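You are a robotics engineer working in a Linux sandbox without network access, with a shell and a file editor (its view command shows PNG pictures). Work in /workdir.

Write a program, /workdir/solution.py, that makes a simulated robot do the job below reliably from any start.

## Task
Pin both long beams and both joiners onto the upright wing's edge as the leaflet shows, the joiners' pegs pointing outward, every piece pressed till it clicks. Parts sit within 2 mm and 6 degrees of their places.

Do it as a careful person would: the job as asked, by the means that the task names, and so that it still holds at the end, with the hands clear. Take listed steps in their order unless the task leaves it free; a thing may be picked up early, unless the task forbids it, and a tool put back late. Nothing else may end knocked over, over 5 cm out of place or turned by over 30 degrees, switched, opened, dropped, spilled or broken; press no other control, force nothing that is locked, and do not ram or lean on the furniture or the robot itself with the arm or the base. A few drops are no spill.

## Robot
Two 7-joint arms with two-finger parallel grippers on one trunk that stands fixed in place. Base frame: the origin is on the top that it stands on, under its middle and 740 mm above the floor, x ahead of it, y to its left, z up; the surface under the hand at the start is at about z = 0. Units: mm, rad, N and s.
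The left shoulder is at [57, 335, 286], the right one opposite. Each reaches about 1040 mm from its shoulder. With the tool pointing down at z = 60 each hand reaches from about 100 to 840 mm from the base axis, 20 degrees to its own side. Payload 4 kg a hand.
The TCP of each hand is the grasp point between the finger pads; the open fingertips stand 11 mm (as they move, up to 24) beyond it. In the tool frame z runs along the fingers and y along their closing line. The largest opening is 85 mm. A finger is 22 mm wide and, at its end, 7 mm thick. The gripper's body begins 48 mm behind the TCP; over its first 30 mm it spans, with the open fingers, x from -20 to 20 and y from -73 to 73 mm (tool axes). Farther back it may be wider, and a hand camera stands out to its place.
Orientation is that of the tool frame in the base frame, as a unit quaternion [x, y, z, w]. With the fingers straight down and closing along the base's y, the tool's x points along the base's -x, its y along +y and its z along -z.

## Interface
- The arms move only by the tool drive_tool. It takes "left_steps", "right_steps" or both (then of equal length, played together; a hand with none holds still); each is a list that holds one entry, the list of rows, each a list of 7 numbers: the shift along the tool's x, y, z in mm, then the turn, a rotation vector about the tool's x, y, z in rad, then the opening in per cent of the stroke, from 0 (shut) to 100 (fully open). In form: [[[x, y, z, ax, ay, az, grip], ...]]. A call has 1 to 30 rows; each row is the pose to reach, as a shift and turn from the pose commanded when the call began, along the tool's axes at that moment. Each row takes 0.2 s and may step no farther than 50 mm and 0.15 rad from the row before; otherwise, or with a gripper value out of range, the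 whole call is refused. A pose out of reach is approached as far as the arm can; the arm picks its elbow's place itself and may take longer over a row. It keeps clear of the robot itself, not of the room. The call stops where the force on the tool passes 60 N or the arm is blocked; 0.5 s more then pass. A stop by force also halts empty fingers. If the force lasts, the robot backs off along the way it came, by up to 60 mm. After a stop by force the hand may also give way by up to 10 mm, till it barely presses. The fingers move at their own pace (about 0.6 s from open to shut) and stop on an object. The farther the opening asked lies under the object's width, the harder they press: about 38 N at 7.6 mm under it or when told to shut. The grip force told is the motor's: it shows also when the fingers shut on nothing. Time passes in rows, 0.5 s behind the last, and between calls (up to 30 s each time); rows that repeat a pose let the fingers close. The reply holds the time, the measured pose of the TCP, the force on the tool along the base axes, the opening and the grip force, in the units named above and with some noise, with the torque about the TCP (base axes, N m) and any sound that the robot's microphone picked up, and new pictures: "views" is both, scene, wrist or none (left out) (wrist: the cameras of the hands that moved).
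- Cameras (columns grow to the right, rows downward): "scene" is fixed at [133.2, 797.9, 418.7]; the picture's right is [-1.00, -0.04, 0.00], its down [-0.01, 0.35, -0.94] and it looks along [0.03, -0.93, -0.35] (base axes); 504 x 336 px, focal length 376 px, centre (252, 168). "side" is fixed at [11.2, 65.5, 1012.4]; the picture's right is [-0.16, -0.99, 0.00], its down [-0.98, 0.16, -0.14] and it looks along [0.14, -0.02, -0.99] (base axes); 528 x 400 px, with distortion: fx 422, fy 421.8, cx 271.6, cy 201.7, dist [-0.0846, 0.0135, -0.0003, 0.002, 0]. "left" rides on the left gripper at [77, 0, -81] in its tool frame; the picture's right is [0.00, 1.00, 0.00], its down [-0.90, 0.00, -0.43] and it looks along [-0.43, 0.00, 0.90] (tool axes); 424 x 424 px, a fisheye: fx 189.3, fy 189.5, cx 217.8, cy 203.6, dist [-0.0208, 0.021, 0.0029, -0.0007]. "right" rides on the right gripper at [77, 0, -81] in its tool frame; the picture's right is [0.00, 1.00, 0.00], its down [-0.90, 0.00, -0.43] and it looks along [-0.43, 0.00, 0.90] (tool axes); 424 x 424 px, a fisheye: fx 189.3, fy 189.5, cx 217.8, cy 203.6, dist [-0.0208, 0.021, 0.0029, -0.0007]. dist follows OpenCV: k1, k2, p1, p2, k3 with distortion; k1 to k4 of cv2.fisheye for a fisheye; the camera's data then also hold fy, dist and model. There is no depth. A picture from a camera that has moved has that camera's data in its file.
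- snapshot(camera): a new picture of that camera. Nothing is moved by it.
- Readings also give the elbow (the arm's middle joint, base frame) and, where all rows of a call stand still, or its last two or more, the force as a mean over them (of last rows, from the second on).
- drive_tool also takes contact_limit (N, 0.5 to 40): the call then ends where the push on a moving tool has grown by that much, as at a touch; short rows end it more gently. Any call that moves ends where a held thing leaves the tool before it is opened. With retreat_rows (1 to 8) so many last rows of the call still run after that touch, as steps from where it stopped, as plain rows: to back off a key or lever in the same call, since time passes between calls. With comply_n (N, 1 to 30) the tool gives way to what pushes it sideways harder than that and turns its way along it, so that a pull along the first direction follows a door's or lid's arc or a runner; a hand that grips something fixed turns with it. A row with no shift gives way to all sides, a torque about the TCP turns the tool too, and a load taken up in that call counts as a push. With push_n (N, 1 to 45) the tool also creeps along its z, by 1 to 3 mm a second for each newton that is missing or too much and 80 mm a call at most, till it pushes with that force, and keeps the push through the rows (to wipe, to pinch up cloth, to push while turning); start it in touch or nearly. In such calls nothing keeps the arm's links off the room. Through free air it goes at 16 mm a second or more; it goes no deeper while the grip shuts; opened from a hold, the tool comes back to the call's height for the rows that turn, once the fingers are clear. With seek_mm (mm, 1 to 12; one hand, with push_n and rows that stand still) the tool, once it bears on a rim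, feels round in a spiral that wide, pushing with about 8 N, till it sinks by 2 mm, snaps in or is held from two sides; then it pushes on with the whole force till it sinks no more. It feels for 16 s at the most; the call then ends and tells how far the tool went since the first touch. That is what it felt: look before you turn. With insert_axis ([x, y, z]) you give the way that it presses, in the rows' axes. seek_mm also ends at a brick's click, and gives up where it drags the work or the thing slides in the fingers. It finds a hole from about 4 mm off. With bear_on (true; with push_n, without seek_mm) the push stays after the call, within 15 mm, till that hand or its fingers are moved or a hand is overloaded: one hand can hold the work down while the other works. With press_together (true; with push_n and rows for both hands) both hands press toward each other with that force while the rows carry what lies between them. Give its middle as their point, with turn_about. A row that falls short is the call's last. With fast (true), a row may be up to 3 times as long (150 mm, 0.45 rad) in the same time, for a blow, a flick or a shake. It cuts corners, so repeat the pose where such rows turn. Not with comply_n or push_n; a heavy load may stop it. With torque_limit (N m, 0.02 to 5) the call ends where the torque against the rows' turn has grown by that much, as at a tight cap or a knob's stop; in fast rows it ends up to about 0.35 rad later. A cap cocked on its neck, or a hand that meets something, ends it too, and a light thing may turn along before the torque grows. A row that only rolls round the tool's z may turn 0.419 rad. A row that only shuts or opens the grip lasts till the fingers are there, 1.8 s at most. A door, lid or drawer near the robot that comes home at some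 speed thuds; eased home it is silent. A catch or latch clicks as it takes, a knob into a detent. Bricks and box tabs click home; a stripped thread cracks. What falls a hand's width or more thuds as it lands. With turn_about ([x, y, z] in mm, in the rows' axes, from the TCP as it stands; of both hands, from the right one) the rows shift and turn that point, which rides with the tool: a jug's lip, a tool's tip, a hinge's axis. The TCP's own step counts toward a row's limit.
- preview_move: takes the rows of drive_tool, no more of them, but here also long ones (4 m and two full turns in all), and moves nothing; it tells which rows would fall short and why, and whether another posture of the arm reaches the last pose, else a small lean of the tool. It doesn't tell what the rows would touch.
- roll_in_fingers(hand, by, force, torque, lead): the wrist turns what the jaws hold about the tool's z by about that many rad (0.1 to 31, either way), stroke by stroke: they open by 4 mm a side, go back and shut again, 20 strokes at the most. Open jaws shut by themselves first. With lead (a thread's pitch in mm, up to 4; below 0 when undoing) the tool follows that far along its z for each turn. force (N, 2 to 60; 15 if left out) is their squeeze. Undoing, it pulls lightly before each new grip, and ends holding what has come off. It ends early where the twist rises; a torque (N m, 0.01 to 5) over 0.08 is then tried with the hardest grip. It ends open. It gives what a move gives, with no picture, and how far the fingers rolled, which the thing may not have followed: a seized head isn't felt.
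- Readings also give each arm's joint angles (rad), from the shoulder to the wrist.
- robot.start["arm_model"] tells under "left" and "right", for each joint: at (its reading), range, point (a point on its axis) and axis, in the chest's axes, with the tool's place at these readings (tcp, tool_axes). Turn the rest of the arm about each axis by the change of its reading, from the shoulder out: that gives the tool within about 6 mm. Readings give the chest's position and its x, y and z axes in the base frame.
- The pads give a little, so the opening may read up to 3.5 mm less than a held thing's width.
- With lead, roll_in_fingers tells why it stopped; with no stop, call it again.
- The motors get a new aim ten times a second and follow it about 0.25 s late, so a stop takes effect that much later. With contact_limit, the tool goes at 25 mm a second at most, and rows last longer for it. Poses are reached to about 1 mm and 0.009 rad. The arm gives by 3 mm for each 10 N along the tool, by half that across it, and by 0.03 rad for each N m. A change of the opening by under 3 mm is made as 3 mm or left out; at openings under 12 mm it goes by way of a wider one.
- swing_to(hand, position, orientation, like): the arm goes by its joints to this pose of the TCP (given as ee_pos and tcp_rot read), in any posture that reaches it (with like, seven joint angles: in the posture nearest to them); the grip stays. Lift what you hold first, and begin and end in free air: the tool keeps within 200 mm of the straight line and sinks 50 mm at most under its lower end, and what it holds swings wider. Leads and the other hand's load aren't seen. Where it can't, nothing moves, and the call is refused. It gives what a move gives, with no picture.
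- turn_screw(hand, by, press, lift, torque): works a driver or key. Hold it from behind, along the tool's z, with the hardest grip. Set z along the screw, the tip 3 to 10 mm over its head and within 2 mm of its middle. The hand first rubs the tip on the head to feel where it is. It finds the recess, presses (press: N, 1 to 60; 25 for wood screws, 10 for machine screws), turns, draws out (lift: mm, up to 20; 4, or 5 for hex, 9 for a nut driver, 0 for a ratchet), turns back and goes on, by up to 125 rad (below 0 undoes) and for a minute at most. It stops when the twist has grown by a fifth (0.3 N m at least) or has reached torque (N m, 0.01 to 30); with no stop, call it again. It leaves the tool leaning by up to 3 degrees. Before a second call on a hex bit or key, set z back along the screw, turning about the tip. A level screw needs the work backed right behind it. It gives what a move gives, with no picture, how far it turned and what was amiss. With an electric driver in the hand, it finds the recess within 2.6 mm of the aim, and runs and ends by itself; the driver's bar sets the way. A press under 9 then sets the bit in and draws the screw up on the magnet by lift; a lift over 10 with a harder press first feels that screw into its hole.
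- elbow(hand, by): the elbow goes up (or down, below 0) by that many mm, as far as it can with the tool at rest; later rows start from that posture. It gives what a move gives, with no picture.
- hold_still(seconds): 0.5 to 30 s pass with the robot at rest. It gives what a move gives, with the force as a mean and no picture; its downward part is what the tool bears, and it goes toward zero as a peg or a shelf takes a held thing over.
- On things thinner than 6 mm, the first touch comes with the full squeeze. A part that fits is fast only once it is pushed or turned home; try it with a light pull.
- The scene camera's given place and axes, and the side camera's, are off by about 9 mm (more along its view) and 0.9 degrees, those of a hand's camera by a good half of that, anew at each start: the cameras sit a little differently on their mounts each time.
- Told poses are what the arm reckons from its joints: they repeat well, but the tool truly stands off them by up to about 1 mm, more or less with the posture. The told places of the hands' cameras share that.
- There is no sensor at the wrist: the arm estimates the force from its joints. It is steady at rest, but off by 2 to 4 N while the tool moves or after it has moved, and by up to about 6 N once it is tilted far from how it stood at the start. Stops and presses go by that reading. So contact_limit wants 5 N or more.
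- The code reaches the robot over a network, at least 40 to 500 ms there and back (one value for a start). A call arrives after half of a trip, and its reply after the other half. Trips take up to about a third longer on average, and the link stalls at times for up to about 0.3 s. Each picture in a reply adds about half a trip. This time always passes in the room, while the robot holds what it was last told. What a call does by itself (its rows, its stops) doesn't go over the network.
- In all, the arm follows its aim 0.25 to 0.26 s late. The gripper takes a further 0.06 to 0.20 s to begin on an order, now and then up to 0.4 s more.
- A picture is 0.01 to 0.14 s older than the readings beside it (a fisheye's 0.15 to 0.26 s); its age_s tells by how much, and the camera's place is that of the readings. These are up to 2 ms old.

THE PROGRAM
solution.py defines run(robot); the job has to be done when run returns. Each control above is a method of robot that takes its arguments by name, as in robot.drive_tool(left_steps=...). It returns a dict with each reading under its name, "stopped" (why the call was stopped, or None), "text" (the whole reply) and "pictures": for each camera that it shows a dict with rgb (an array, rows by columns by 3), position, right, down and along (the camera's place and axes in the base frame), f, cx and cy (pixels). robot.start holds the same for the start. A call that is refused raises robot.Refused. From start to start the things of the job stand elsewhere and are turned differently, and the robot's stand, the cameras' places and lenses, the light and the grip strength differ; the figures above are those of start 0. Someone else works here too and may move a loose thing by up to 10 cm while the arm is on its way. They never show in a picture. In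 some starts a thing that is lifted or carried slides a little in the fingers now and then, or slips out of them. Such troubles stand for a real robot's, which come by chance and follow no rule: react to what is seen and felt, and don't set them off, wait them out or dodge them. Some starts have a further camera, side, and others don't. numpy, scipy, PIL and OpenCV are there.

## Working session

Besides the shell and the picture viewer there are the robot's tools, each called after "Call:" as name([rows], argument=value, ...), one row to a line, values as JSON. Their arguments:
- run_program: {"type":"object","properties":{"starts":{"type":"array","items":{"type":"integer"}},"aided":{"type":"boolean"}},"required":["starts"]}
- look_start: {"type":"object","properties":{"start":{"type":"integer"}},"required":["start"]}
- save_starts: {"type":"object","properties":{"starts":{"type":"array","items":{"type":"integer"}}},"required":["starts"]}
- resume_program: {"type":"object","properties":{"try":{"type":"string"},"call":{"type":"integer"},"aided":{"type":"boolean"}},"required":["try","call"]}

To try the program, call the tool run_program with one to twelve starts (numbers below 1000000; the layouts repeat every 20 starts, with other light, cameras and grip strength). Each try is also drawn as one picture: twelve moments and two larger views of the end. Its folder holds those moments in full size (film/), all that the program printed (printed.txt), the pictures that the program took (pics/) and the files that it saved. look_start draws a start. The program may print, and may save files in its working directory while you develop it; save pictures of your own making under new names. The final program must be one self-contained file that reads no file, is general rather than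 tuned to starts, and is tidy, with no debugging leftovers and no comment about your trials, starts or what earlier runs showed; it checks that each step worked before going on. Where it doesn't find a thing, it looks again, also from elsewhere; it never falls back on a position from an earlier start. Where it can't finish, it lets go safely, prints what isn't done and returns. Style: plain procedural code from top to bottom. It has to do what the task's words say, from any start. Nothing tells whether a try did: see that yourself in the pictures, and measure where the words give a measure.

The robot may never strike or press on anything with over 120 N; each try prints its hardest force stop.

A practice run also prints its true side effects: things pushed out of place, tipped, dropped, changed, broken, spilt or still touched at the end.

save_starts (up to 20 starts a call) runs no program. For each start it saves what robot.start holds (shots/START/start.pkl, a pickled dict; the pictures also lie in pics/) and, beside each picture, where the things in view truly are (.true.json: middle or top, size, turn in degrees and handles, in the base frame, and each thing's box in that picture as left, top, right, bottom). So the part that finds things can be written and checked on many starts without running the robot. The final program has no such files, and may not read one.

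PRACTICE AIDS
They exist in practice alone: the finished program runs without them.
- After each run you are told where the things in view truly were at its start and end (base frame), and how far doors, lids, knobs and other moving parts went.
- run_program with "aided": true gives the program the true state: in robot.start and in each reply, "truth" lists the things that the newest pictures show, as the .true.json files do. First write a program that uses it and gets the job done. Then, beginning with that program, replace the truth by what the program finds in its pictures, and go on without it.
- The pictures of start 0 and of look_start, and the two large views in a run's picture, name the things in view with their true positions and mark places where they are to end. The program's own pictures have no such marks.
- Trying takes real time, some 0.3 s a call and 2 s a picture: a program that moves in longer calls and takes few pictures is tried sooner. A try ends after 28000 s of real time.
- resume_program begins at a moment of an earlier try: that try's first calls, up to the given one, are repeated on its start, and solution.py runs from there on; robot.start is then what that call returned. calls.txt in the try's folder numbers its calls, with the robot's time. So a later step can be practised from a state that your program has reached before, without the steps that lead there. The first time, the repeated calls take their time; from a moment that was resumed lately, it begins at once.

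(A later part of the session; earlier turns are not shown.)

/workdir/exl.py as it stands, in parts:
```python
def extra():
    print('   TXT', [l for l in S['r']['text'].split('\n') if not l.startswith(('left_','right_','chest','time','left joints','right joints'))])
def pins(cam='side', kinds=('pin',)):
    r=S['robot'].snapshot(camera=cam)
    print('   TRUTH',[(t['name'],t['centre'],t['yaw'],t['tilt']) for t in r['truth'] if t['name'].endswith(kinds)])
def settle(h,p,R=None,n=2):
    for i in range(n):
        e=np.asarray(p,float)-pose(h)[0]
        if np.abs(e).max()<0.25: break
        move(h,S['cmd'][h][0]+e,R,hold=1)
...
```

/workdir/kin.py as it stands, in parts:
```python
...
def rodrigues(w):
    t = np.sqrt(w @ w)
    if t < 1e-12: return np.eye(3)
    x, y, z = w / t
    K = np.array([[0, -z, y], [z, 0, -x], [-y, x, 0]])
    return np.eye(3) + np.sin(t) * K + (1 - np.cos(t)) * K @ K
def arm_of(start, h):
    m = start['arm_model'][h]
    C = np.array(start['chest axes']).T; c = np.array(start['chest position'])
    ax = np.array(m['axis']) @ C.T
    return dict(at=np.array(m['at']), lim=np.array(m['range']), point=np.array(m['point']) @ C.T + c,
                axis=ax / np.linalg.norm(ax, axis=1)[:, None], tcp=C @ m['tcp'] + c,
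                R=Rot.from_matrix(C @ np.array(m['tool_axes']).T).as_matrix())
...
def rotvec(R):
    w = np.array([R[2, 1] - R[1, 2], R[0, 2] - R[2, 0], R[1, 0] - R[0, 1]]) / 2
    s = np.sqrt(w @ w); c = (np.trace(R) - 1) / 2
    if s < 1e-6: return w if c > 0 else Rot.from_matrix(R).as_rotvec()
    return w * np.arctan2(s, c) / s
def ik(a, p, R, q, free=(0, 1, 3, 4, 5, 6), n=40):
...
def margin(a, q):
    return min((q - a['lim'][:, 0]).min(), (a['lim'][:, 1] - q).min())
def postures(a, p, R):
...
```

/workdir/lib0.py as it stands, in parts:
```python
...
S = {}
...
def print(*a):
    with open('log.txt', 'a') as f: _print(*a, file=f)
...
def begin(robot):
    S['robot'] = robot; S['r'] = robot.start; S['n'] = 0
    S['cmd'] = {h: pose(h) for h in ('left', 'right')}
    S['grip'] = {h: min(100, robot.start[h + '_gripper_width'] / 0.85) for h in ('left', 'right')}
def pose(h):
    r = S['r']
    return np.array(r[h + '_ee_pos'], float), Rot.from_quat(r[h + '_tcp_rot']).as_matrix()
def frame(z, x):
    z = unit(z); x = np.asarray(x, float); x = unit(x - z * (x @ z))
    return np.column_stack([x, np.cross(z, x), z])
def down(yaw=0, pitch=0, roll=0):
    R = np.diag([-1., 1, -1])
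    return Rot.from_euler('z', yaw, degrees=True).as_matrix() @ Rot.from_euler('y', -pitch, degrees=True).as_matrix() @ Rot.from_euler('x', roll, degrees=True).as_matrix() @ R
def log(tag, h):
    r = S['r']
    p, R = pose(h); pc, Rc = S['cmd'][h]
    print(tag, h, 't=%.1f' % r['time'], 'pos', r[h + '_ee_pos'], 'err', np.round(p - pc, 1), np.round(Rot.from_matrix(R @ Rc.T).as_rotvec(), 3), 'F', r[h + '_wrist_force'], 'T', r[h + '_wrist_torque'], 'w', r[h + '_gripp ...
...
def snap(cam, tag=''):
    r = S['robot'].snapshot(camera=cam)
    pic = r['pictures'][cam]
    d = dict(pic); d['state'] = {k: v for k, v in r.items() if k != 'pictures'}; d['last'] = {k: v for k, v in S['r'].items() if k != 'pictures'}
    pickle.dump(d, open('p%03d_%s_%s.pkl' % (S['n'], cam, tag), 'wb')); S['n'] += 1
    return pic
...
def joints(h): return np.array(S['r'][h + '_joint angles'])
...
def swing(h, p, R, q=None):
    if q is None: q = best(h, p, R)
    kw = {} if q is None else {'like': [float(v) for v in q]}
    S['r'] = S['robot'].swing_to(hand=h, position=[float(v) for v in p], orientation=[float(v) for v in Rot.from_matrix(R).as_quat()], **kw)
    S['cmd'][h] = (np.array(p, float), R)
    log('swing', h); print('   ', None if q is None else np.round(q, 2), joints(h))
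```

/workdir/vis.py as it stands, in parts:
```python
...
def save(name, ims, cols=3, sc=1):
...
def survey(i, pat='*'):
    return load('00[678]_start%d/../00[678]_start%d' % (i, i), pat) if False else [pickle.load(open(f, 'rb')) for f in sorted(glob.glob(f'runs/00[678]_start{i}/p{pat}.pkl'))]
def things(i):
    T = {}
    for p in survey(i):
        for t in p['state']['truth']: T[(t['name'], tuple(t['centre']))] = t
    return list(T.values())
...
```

```bash
cd /workdir && ls && cat kin.py lib0.py exl.py ex5.py vis.py
```

```text
ex1.py
ex2.py
ex3.py
ex4.py
ex5.py
exl.py
kin.py
lib0.py
pics
runs
shots
solution.py
start0
t1.py
tmp
vis.py
import numpy as np
from scipy.spatial.transform import Rotation as Rot
def rodrigues(w):
    t = np.sqrt(w @ w)
    if t < 1e-12: return np.eye(3)
    x, y, z = w / t
    K = np.array([[0, -z, y], [z, 0, -x], [-y, x, 0]])
    return np.eye(3) + np.sin(t) * K + (1 - np.cos(t)) * K @ K
def arm_of(start, h):
    m = start['arm_model'][h]
    C = np.array(start['chest axes']).T; c = np.array(start['chest position'])
    ax = np.array(m['axis']) @ C.T
    return dict(at=np.array(m['at']), lim=np.array(m['range']), point=np.array(m['point']) @ C.T + c,
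                axis=ax / np.linalg.norm(ax, axis=1)[:, None], tcp=C @ m['tcp'] + c,
                R=Rot.from_matrix(C @ np.array(m['tool_axes']).T).as_matrix())
def fk(a, q):
    R = np.eye(3); t = np.zeros(3); pts = []; axs = []
    for i in range(7):
        pts.append(R @ a['point'][i] + t); axs.append(R @ a['axis'][i])
        J = rodrigues(a['axis'][i] * (q[i] - a['at'][i]))
        t = t + R @ (a['point'][i] - J @ a['point'][i]); R = R @ J
    return R @ a['tcp'] + t, R @ a['R'], np.array(pts), np.array(axs)
def rotvec(R):
    w = np.array([R[2, 1] - R[1, 2], R[0, 2] - R[2, 0], R[1, 0] - R[0, 1]]) / 2
    s = np.sqrt(w @ w); c = (np.trace(R) - 1) / 2
    if s < 1e-6: return w if c > 0 else Rot.from_matrix(R).as_rotvec()
    return w * np.arctan2(s, c) / s
def ik(a, p, R, q, free=(0, 1, 3, 4, 5, 6), n=40):
    q = np.array(q, float); free = list(free)
    for _ in range(n):
        P, Q, pts, ax = fk(a, q)
        e = np.r_[(p - P) / 300, rotvec(R @ Q.T)]
        if e @ e < 1e-7: return (q + np.pi) % (2 * np.pi) - np.pi
        J = np.vstack([np.cross(ax, P - pts).T / 300, ax.T])[:, free]
        d = J.T @ np.linalg.solve(J @ J.T + (1e-4 + 0.02 * e @ e) * np.eye(6), e)
        q[free] += d * min(1, 0.6 / np.abs(d).max())
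    return None
def margin(a, q):
    return min((q - a['lim'][:, 0]).min(), (a['lim'][:, 1] - q).min())
def postures(a, p, R):
    side = np.sign(a['point'][0][1])
    w = p - R[:, 2] * 309 - a['point'][1]
    az = -side * np.arctan2(w[1], w[0])
    out = []
    for q6 in (1.0, -1.0):
        q = None
        for s in (1, -1):
            seed = np.array([az, 0.5, 0, 1.7, 0, q6, 0])
            for k in range(0 if s == 1 else 1, 8):
                seed[2] = s * k * 0.3
                q = ik(a, p, R, seed)
                if q is None: continue
                seed = q.copy()
                if margin(a, q) > 0.02: out.append(q)
    return out
import numpy as np, cv2, pickle
from scipy.spatial.transform import Rotation as Rot

S = {}
_print = print
def print(*a):
    with open('log.txt', 'a') as f: _print(*a, file=f)
def unit(v):
    v = np.asarray(v, float); return v / np.linalg.norm(v)
def begin(robot):
    S['robot'] = robot; S['r'] = robot.start; S['n'] = 0
    S['cmd'] = {h: pose(h) for h in ('left', 'right')}
    S['grip'] = {h: min(100, robot.start[h + '_gripper_width'] / 0.85) for h in ('left', 'right')}
def pose(h):
    r = S['r']
    return np.array(r[h + '_ee_pos'], float), Rot.from_quat(r[h + '_tcp_rot']).as_matrix()
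def frame(z, x):
    z = unit(z); x = np.asarray(x, float); x = unit(x - z * (x @ z))
    return np.column_stack([x, np.cross(z, x), z])
def down(yaw=0, pitch=0, roll=0):
    R = np.diag([-1., 1, -1])
    return Rot.from_euler('z', yaw, degrees=True).as_matrix() @ Rot.from_euler('y', -pitch, degrees=True).as_matrix() @ Rot.from_euler('x', roll, degrees=True).as_matrix() @ R
def log(tag, h):
    r = S['r']
    p, R = pose(h); pc, Rc = S['cmd'][h]
    print(tag, h, 't=%.1f' % r['time'], 'pos', r[h + '_ee_pos'], 'err', np.round(p - pc, 1), np.round(Rot.from_matrix(R @ Rc.T).as_rotvec(), 3), 'F', r[h + '_wrist_force'], 'T', r[h + '_wrist_torque'], 'w', r[h + '_gripper_width'], r[h + '_gripper_force'], 'stop', r['stopped'], r.get('sound'))
def move(h, p=None, R=None, grip=None, step=45, turn=0.14, hold=0, **kw):
    p0, R0 = S['cmd'][h]
    p = p0 if p is None else np.asarray(p, float); R = R0 if R is None else R
    if grip is not None: S['grip'][h] = grip
    d = R0.T @ (p - p0); w = Rot.from_matrix(R0.T @ R).as_rotvec()
    n = int(max(1, np.ceil(np.linalg.norm(d) / step), np.ceil(np.linalg.norm(w) / turn)))
    if n + hold > 30:
        f = (30 - hold) / n * 0.99
        move(h, p0 + f * (p - p0), R0 @ Rot.from_rotvec(w * f).as_matrix(), None, step, turn, 0, **kw)
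        if S['r']['stopped']: return S['r']
        return move(h, p, R, None, step, turn, hold, **kw)
    rows = [[*map(float, d * min(k, n) / n), *map(float, w * min(k, n) / n), float(S['grip'][h])] for k in range(1, n + hold + 1)]
    S['r'] = S['robot'].drive_tool(**{h + '_steps': [rows]}, **kw)
    S['cmd'][h] = (p, R)
    log('move', h)
    if S['r']['stopped'] or 'push_n' in kw or np.linalg.norm(pose(h)[0]-p)>4: S['cmd'][h] = pose(h); print('   RESYNC', [l for l in S['r']['text'].split('\n') if not l.startswith(('left_','right_','chest','time'))])
    return S['r']
def snap(cam, tag=''):
    r = S['robot'].snapshot(camera=cam)
    pic = r['pictures'][cam]
    d = dict(pic); d['state'] = {k: v for k, v in r.items() if k != 'pictures'}; d['last'] = {k: v for k, v in S['r'].items() if k != 'pictures'}
    pickle.dump(d, open('p%03d_%s_%s.pkl' % (S['n'], cam, tag), 'wb')); S['n'] += 1
    return pic
def truth(name):
    return [t for t in S['robot'].start['truth'] if t['name'] == name]
def joints(h): return np.array(S['r'][h + '_joint angles'])
def best(h, p, R):
    a = arm_of(S['robot'].start, h)
    qs = postures(a, np.asarray(p, float), R)
    if not qs: return None
    return min(qs, key=lambda q: 0.3 / (margin(a, q) + 0.1) + 0.3 * abs(q[2]) + 0.1 * np.abs(q - joints(h)).sum())
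def swing(h, p, R, q=None):
    if q is None: q = best(h, p, R)
    kw = {} if q is None else {'like': [float(v) for v in q]}
    S['r'] = S['robot'].swing_to(hand=h, position=[float(v) for v in p], orientation=[float(v) for v in Rot.from_matrix(R).as_quat()], **kw)
    S['cmd'][h] = (np.array(p, float), R)
    log('swing', h); print('   ', None if q is None else np.round(q, 2), joints(h))
def extra():
    print('   TXT', [l for l in S['r']['text'].split('\n') if not l.startswith(('left_','right_','chest','time','left joints','right joints'))])
def pins(cam='side', kinds=('pin',)):
    r=S['robot'].snapshot(camera=cam)
    print('   TRUTH',[(t['name'],t['centre'],t['yaw'],t['tilt']) for t in r['truth'] if t['name'].endswith(kinds)])
def settle(h,p,R=None,n=2):
    for i in range(n):
        e=np.asarray(p,float)-pose(h)[0]
        if np.abs(e).max()<0.25: break
        move(h,S['cmd'][h][0]+e,R,hold=1)
def pick_pin(c,yaw,L,flip=1,z0=0):
    a=np.radians(yaw-90); d=flip*np.array([np.cos(a),np.sin(a),0]); c=np.array(c,float)
    R=frame([0,0,-1],d)
    p=c-d*(L/2-6+11)
    swing('right',[p[0],p[1],200],R)
    move('right',[p[0],p[1],35+z0],R,grip=16,hold=2)
    move('right',[p[0],p[1],25+z0],R,hold=1,step=5); settle('right',[p[0],p[1],25+z0])
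    move('right',None,None,grip=0,hold=3); extra(); snap('right','pin')
    move('right',[p[0],p[1],200],R,hold=1); snap('right','pin')
def hand_over(L):
    Ra=frame([0,1,-1],[0,1,1]); Pa=np.array([310,-40,200.])
    swing('right',Pa,Ra); snap('right','held')
    Rb=frame([0,-1,-1],[-1,0,0])
    tip=Pa+Ra@[11+L-6,0,21.8]
    p=tip-Rb[:,2]*(24.3-6.5)
    swing('left',p-Rb[:,2]*100,Rb)
    move('left',p-Rb[:,2]*20,Rb,grip=20,hold=2); snap('left','ho'); snap('right','ho')
    move('left',p,Rb,step=5,hold=1); extra(); settle('left',p); snap('left','ho'); snap('right','ho')
    move('left',None,None,grip=0,hold=3); log('  other','right'); snap('left','ho'); snap('right','ho')
    move('right',None,None,grip=25,hold=3); log('  other','left'); snap('left','ho'); snap('right','ho')
    move('right',Pa-Ra[:,2]*15,None,hold=1); snap('left','ho'); snap('right','ho')
    move('right',Pa-Ra[:,2]*150,None,hold=1)
    swing('right',[330,-330,330],down())
def run(robot):
    begin(robot)
    move('left',[300,500,380])
    pick_pin([289,287,3],52,24)
    hand_over(24)
    H=np.array([250,12,102.])
    move('left',H+[0,0,80],down(),hold=1); snap('left','ins'); pins('left')
    move('left',H+[0,0,24.3+17.5+4],down(),hold=1); settle('left',H+[0,0,24.3+17.5+4]); snap('left','ins'); pins('left')
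    for k in range(1,9):
        move('left',S['cmd']['left'][0]-[0,0,2],None,hold=2); extra()
        if S['r']['left_wrist_force'][2]>25: break
    snap('left','ins'); pins('left')
    move('left',None,None,grip=25,hold=3); extra()
    move('left',H+[0,0,60],down(),hold=1); snap('left','ins'); pins('left')
import numpy as np, cv2, pickle, glob
def project(pic, P):
    P = np.asarray(P, float)
    d = P - pic['position']
    x, y, z = d @ pic['right'], d @ pic['down'], d @ pic['along']
    fy = pic.get('fy', pic['f'])
    if pic.get('model') == 'fisheye':
        r = np.hypot(x, y) + 1e-9; t = np.arctan2(r, z); k = pic['dist']; t2 = t * t
        s = t * (1 + t2 * (k[0] + t2 * (k[1] + t2 * (k[2] + t2 * k[3])))) / r
        return np.stack([pic['cx'] + pic['f'] * x * s, pic['cy'] + fy * y * s], -1)
    x, y = x / z, y / z
    if 'dist' in pic:
        k1, k2, p1, p2, k3 = pic['dist']; r2 = x * x + y * y; s = 1 + r2 * (k1 + r2 * (k2 + r2 * k3))
        x, y = x * s + 2 * p1 * x * y + p2 * (r2 + 2 * x * x), y * s + p1 * (r2 + 2 * y * y) + 2 * p2 * x * y
    return np.stack([pic['cx'] + pic['f'] * x, pic['cy'] + fy * y], -1)
def rect(pic, o, u, v, ur, vr, res):
    a = np.arange(ur[0], ur[1], res); b = np.arange(vr[0], vr[1], res)
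    P = np.asarray(o, float) + a[None, :, None] * np.asarray(u, float) + b[:, None, None] * np.asarray(v, float)
    q = project(pic, P).astype(np.float32)
    return cv2.remap(pic['rgb'], q[..., 0], q[..., 1], cv2.INTER_CUBIC)
def load(run, pat='*'):
    return [pickle.load(open(f, 'rb')) for f in sorted(glob.glob(f'runs/{run}*/p{pat}.pkl'))]
def save(name, ims, cols=3, sc=1):
    if isinstance(ims, np.ndarray): ims = [ims]; cols = 1
    ims = [i if i.ndim == 3 else np.dstack([i] * 3) for i in ims]
    ims = [cv2.resize(np.clip(i, 0, 255).astype(np.uint8), None, fx=sc, fy=sc, interpolation=cv2.INTER_CUBIC) for i in ims]
    h = max(i.shape[0] for i in ims); w = max(i.shape[1] for i in ims)
    cols = min(cols, len(ims))
    while len(ims) % cols: ims.append(np.zeros((h, w, 3), np.uint8))
    ims = [cv2.copyMakeBorder(i, 0, h - i.shape[0], 0, w - i.shape[1], 0) for i in ims]
    cv2.imwrite(name, np.vstack([np.hstack(ims[k:k + cols]) for k in range(0, len(ims), cols)])[:, :, ::-1])
import json
def survey(i, pat='*'):
    return load('00[678]_start%d/../00[678]_start%d' % (i, i), pat) if False else [pickle.load(open(f, 'rb')) for f in sorted(glob.glob(f'runs/00[678]_start{i}/p{pat}.pkl'))]
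def things(i):
    T = {}
    for p in survey(i):
        for t in p['state']['truth']: T[(t['name'], tuple(t['centre']))] = t
    return list(T.values())
def thing(i, name): return [t for t in things(i) if t['name'] == name]
```

View /workdir/start0/pics/000_scene.png

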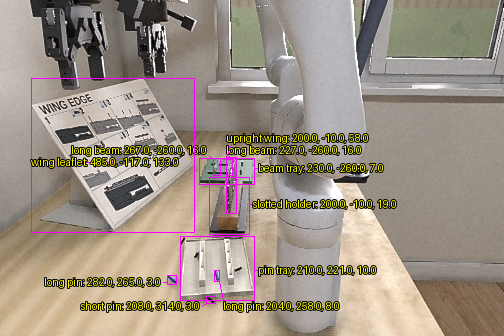

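View /workdir/start0/pics/000_side.png

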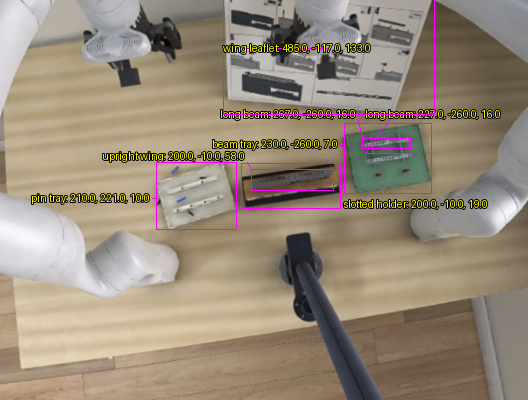

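```bash
cd /workdir && ls runs tmp | head -120; cat > t2.py <<'E'
from vis import *
ims=[p['rgb'] for p in survey(3,'*pins')][:6]
save('tmp/a.png',ims,3)
for t in things(3): print(t)
E
python t2.py
```

```text
runs:
002_start0
003_start0
004_start0
005_start0
006_start0
006_start1
007_start10
007_start2
007_start3
007_start4
007_start5
007_start6
007_start7
007_start8
007_start9
008_start11
008_start12
008_start13
008_start14
008_start15
008_start16
008_start17
008_start18
008_start19
009_start9

tmp:
a.png
b.png
{'name': 'long pin', 'centre': [248.0, 108.0, 8.0], 'size': [6.0, 6.0, 24.0], 'yaw': -67.0, 'tilt': 93, 'foot_top_z': [3.0, 12.0]}
{'name': 'long pin', 'centre': [223.0, 205.0, 8.0], 'size': [6.0, 6.0, 24.0], 'yaw': -21.0, 'tilt': 93, 'foot_top_z': [3.0, 12.0]}
{'name': 'short pin', 'centre': [206.0, 228.0, 3.0], 'size': [6.0, 6.0, 16.0], 'yaw': 143.0, 'tilt': 96, 'foot_top_z': [-2.0, 8.0]}
{'name': 'short pin', 'centre': [223.0, 108.0, 8.0], 'size': [6.0, 6.0, 16.0], 'yaw': 68.0, 'tilt': 96, 'foot_top_z': [3.0, 13.0]}
{'name': 'short pin', 'centre': [317.0, 149.0, 8.0], 'size': [6.0, 6.0, 16.0], 'yaw': -92.0, 'tilt': 84, 'foot_top_z': [3.0, 13.0]}
{'name': 'long beam', 'centre': [275.0, -307.0, 16.0], 'size': [119.0, 7.0, 8.0], 'yaw': -93.0, 'tilt': 0, 'foot_top_z': [12.0, 20.0]}
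{'name': 'long beam', 'centre': [315.0, -309.0, 16.0], 'size': [119.0, 7.0, 8.0], 'yaw': -93.0, 'tilt': 0, 'foot_top_z': [12.0, 20.0]}
{'name': 'joiner', 'centre': [240.0, -271.0, 16.0], 'size': [16.0, 7.0, 8.0], 'yaw': -93.0, 'tilt': 0, 'foot_top_z': [12.0, 20.0]}
{'name': 'joiner', 'centre': [237.0, -341.0, 16.0], 'size': [16.0, 7.0, 8.0], 'yaw': -93.0, 'tilt': 0, 'foot_top_z': [12.0, 20.0]}
{'name': 'upright wing', 'centre': [250.0, -60.0, 58.0], 'size': [183.0, 8.0, 88.0], 'yaw': -90.0, 'tilt': 0, 'foot_top_z': [14.0, 102.0]}
{'name': 'slotted holder', 'centre': [250.0, -60.0, 19.0], 'size': [232.0, 76.0, 38.0], 'yaw': -90.0, 'tilt': 0, 'foot_top_z': [0.0, 38.0]}
{'name': 'wing leaflet', 'centre': [534.0, 0.0, 133.0], 'size': [420.0, 193.0, 265.0], 'yaw': -73.0, 'tilt': 0, 'foot_top_z': [0.0, 265.0]}
{'name': 'pin tray', 'centre': [270.0, 180.0, 10.0], 'size': [170.0, 120.0, 19.0], 'yaw': -90.0, 'tilt': 0, 'foot_top_z': [0.0, 19.0]}
{'name': 'beam tray', 'centre': [279.0, -307.0, 7.0], 'size': [190.0, 150.0, 14.0], 'yaw': -93.0, 'tilt': 0, 'foot_top_z': [0.0, 14.0]}
{'name': 'short pin', 'centre': [273.0, 121.0, 8.0], 'size': [6.0, 6.0, 16.0], 'yaw': -18.0, 'tilt': 84, 'foot_top_z': [3.0, 13.0]}
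```

View /workdir/tmp/a.png

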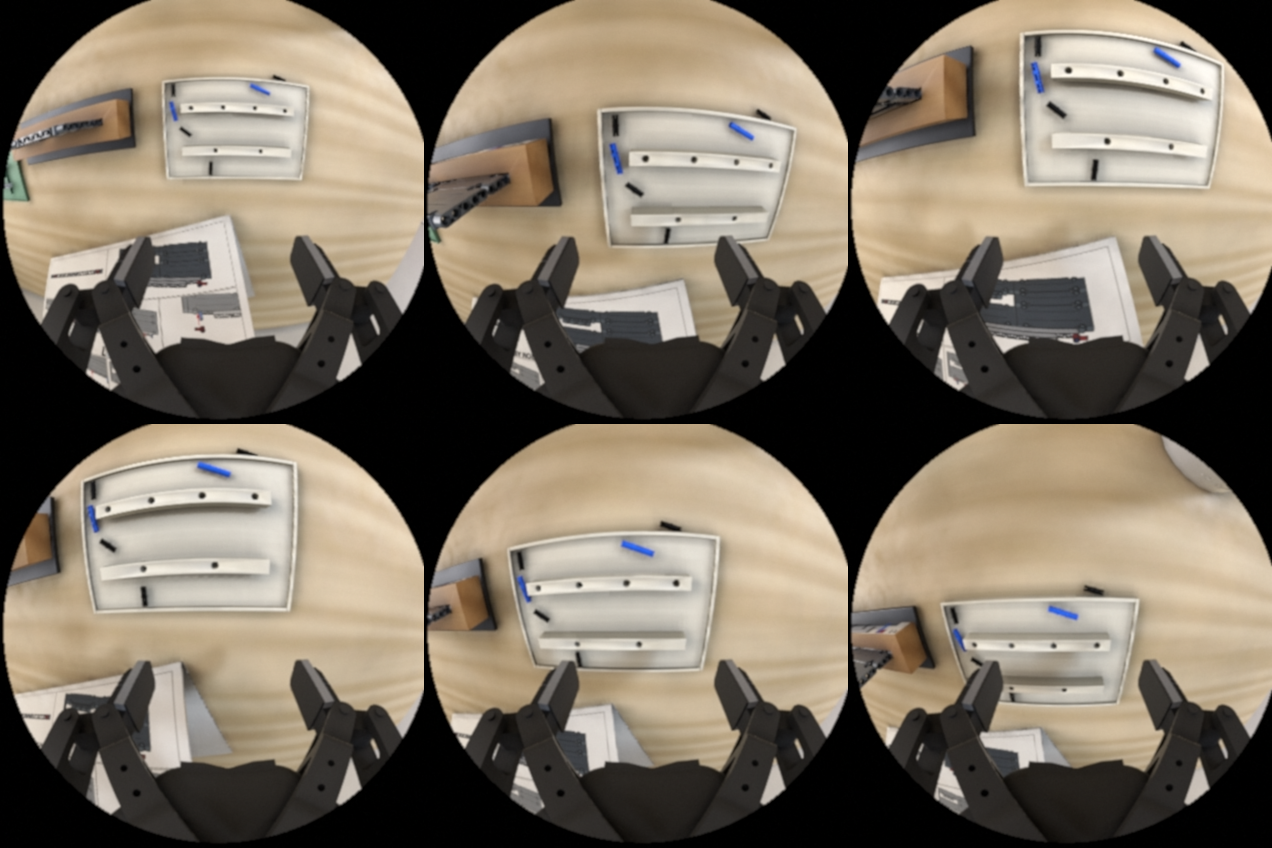

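```bash
cd /workdir && cat > lib1.py <<'E'
def rz(a):
    return rodrigues(np.array([0, 0, a]))
def path(p0, R0, p1, R1, laps=0, step=45, turn=0.135):
    ax = np.cross(R0[:, 2], R1[:, 2]); s = np.linalg.norm(ax)
    lean = ax / s * np.arctan2(s, R0[:, 2] @ R1[:, 2]) if s > 1e-9 else np.zeros(3)
    T = (rodrigues(lean) @ R0).T @ R1
    twist = np.arctan2(T[1, 0], T[0, 0]) + 2 * np.pi * laps
    n = int(max(1, np.ceil(np.linalg.norm(p1 - p0) / step), np.ceil(np.hypot(np.linalg.norm(lean), twist) / turn)))
    return [(p0 + (p1 - p0) * t, rodrigues(lean * t) @ R0 @ rz(twist * t)) for t in np.arange(1, n + 1) / n]
def follow(a, q, poses):
    worst = 9
    for p, R in poses:
        q1 = ik(a, p, R, q, free=range(7), n=12)
        if q1 is None: return None, -9
        q = q + (q1 - q + np.pi) % (2 * np.pi) - np.pi
        worst = min(worst, margin(a, q))
    return q, worst
def drive(h, poses, grip=None, hold=0, **kw):
    if grip is not None: S['grip'][h] = grip
    poses = list(poses) + [poses[-1]] * hold
    while poses:
        p0, R0 = S['cmd'][h]
        n = len(poses) if len(poses) <= 22 else 20
        part, poses = poses[:n], poses[n:]
        rows = [[*map(float, R0.T @ (p - p0)), *map(float, rotvec(R0.T @ R)), float(S['grip'][h])] for p, R in part]
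        S['r'] = S['robot'].drive_tool(**{h + '_steps': [rows]}, **kw)
        S['cmd'][h] = part[-1]
        log('drive', h)
        p, R = pose(h)
        if S['r']['stopped'] or 'push_n' in kw or 'short' in S['r']['text']:
            S['cmd'][h] = pose(h); extra()
            return False
    return True
def travel(h, p, R, grip=None, hold=1, **kw):
    a = arm_of(S['robot'].start, h); p = np.asarray(p, float)
    opts = []
    for laps in (0, 1, -1):
        P = path(*S['cmd'][h], p, R, laps)
        q, m = follow(a, joints(h), P)
        opts.append((min(m, 0.1) - 0.001 * abs(laps), laps, P, q))
        if m > 0.1: break
    m, laps, P, q = max(opts, key=lambda o: o[0])
    print('travel', h, np.round(p), 'laps', laps, 'margin %.2f' % m, 'rows', len(P), None if q is None else np.round(q, 2))
    ok = drive(h, P, grip, hold, **kw)
    print('    got', joints(h))
    return ok
def line(h, p=None, R=None, grip=None, step=45, hold=1, **kw):
    p0, R0 = S['cmd'][h]
    return drive(h, path(p0, R0, p0 if p is None else np.asarray(p, float), R0 if R is None else R, 0, step), grip, hold, **kw)
def normalise(h):
    a = arm_of(S['robot'].start, h); p, R = S['cmd'][h]
    qs = postures(a, p, R)
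    q = min(qs, key=lambda q: abs(q[2]) + (q[5] < 0))
    swing(h, p, R, q)
E
cat > ex6.py <<'E'
def pick_pin(c,yaw,L,flip=1,z0=0,inside=6):
    a=np.radians(yaw-90); d=flip*np.array([np.cos(a),np.sin(a),0]); c=np.array(c,float)
    R=frame([0,0,-1],d)
    p=c-d*(L/2-inside+11)
    travel('right',[p[0],p[1],200],R,grip=16)
    line('right',[p[0],p[1],35+z0])
    line('right',[p[0],p[1],25+z0],step=5); settle('right',[p[0],p[1],25+z0])
    line('right',grip=0,hold=3); snap('right','pin')
    line('right',[p[0],p[1],200]); snap('right','pin')
def hand_over(L,inside=6):
    Ra=frame([0,1,-1],[0,1,1]); Pa=np.array([310,-40,200.])
    travel('right',Pa,Ra); snap('right','held')
    Rb=frame([0,-1,-1],[-1,0,0])
    tip=Pa+Ra@[11+L-inside,0,21.8]
    p=tip-Rb[:,2]*(24.3-6.5)
    travel('left',p-Rb[:,2]*100,Rb,grip=20)
    line('left',p-Rb[:,2]*20); snap('left','ho'); snap('right','ho')
    line('left',p,step=5); extra(); settle('left',p); snap('left','ho'); snap('right','ho')
    line('left',grip=0,hold=3); log('  other','right'); snap('left','ho'); snap('right','ho')
    line('right',grip=25,hold=3); log('  other','left'); snap('left','ho'); snap('right','ho')
    line('right',Pa-Ra[:,2]*15); snap('left','ho'); snap('right','ho')
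    line('right',Pa-Ra[:,2]*100)
    travel('right',[330,-330,330],down())
def run(robot):
    begin(robot)
    travel('left',[300,560,380],down(-0)); normalise('left'); normalise('right')
    pick_pin([289,287,3],52,24)
    hand_over(24)
    H=np.array([250,12,102.])
    travel('left',H+[0,0,80],down()); snap('left','ins'); pins('left')
    line('left',H+[0,0,24.3+17.5+4]); settle('left',H+[0,0,24.3+17.5+4]); snap('left','ins'); pins('left')
    for k in range(1,10):
        line('left',S['cmd']['left'][0]-[0,0,2],hold=2); extra()
        if S['r']['left_wrist_force'][2]>25: break
    snap('left','ins'); pins('left')
    line('left',grip=25,hold=3); extra()
    line('left',H+[0,0,60]); snap('left','ins'); pins('left')
E
cat kin.py lib0.py exl.py lib1.py ex6.py > solution.py
```

```text
(no output)
```

Call:
run_program(starts=[9], aided=true)

```text
start 9: the program ran to its end; ended at 99 s after 62 calls; force stops 0; side effects: none; picture: runs/010_start9/film.png
truly, at the start (base frame, mm): long pin middle [289.0, 287.0, 3.0], turned 52.0 degrees; long pin middle [203.0, 274.0, 3.0], turned 146.0 degrees; short pin middle [222.0, 219.0, 8.0], turned -110.0 degrees; short pin middle [245.0, 89.0, 3.0], turned 133.0 degrees; short pin middle [273.0, 241.0, 8.0], turned 138.0 degrees; long beam middle [277.0, -310.0, 16.0], turned -90.0 degrees; long beam middle [317.0, -310.0, 16.0], turned -90.0 degrees; joiner middle [240.0, -276.0, 16.0], turned -90.0 degrees; wing leaflet middle [515.0, -104.0, 133.0], turned -101.0 degrees; upright wing middle [250.0, -60.0, 58.0], turned -90.0 degrees; slotted holder middle [250.0, -60.0, 19.0], turned -90.0 degrees; pin tray middle [270.0, 180.0, 10.0], turned -90.0 degrees; beam tray middle [280.0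, -310.0, 7.0], turned -90.0 degrees
truly, at the end (base frame, mm): long pin middle [375.0, -203.0, 3.0], turned -31.0 degrees; long pin middle [203.0, 274.0, 3.0], turned 146.0 degrees; short pin middle [222.0, 219.0, 8.0], turned -110.0 degrees; short pin middle [273.0, 241.0, 8.0], turned 138.0 degrees; long beam middle [277.0, -310.0, 16.0], turned -90.0 degrees; long beam middle [317.0, -310.0, 16.0], turned -90.0 degrees; joiner middle [240.0, -276.0, 16.0], turned -90.0 degrees; joiner middle [240.0, -346.0, 16.0], turned -90.0 degrees; upright wing middle [250.0, -60.0, 58.0], turned -90.0 degrees; slotted holder middle [250.0, -60.0, 19.0], turned -90.0 degrees; pin tray middle [270.0, 180.0, 10.0], turned -90.0 degrees; wing leaflet middle [515.0, -104.0, 133.0], turned -101.0 degrees; beam tray middle [280.0, -310.0, 7.0], turned -90.0 degrees
```

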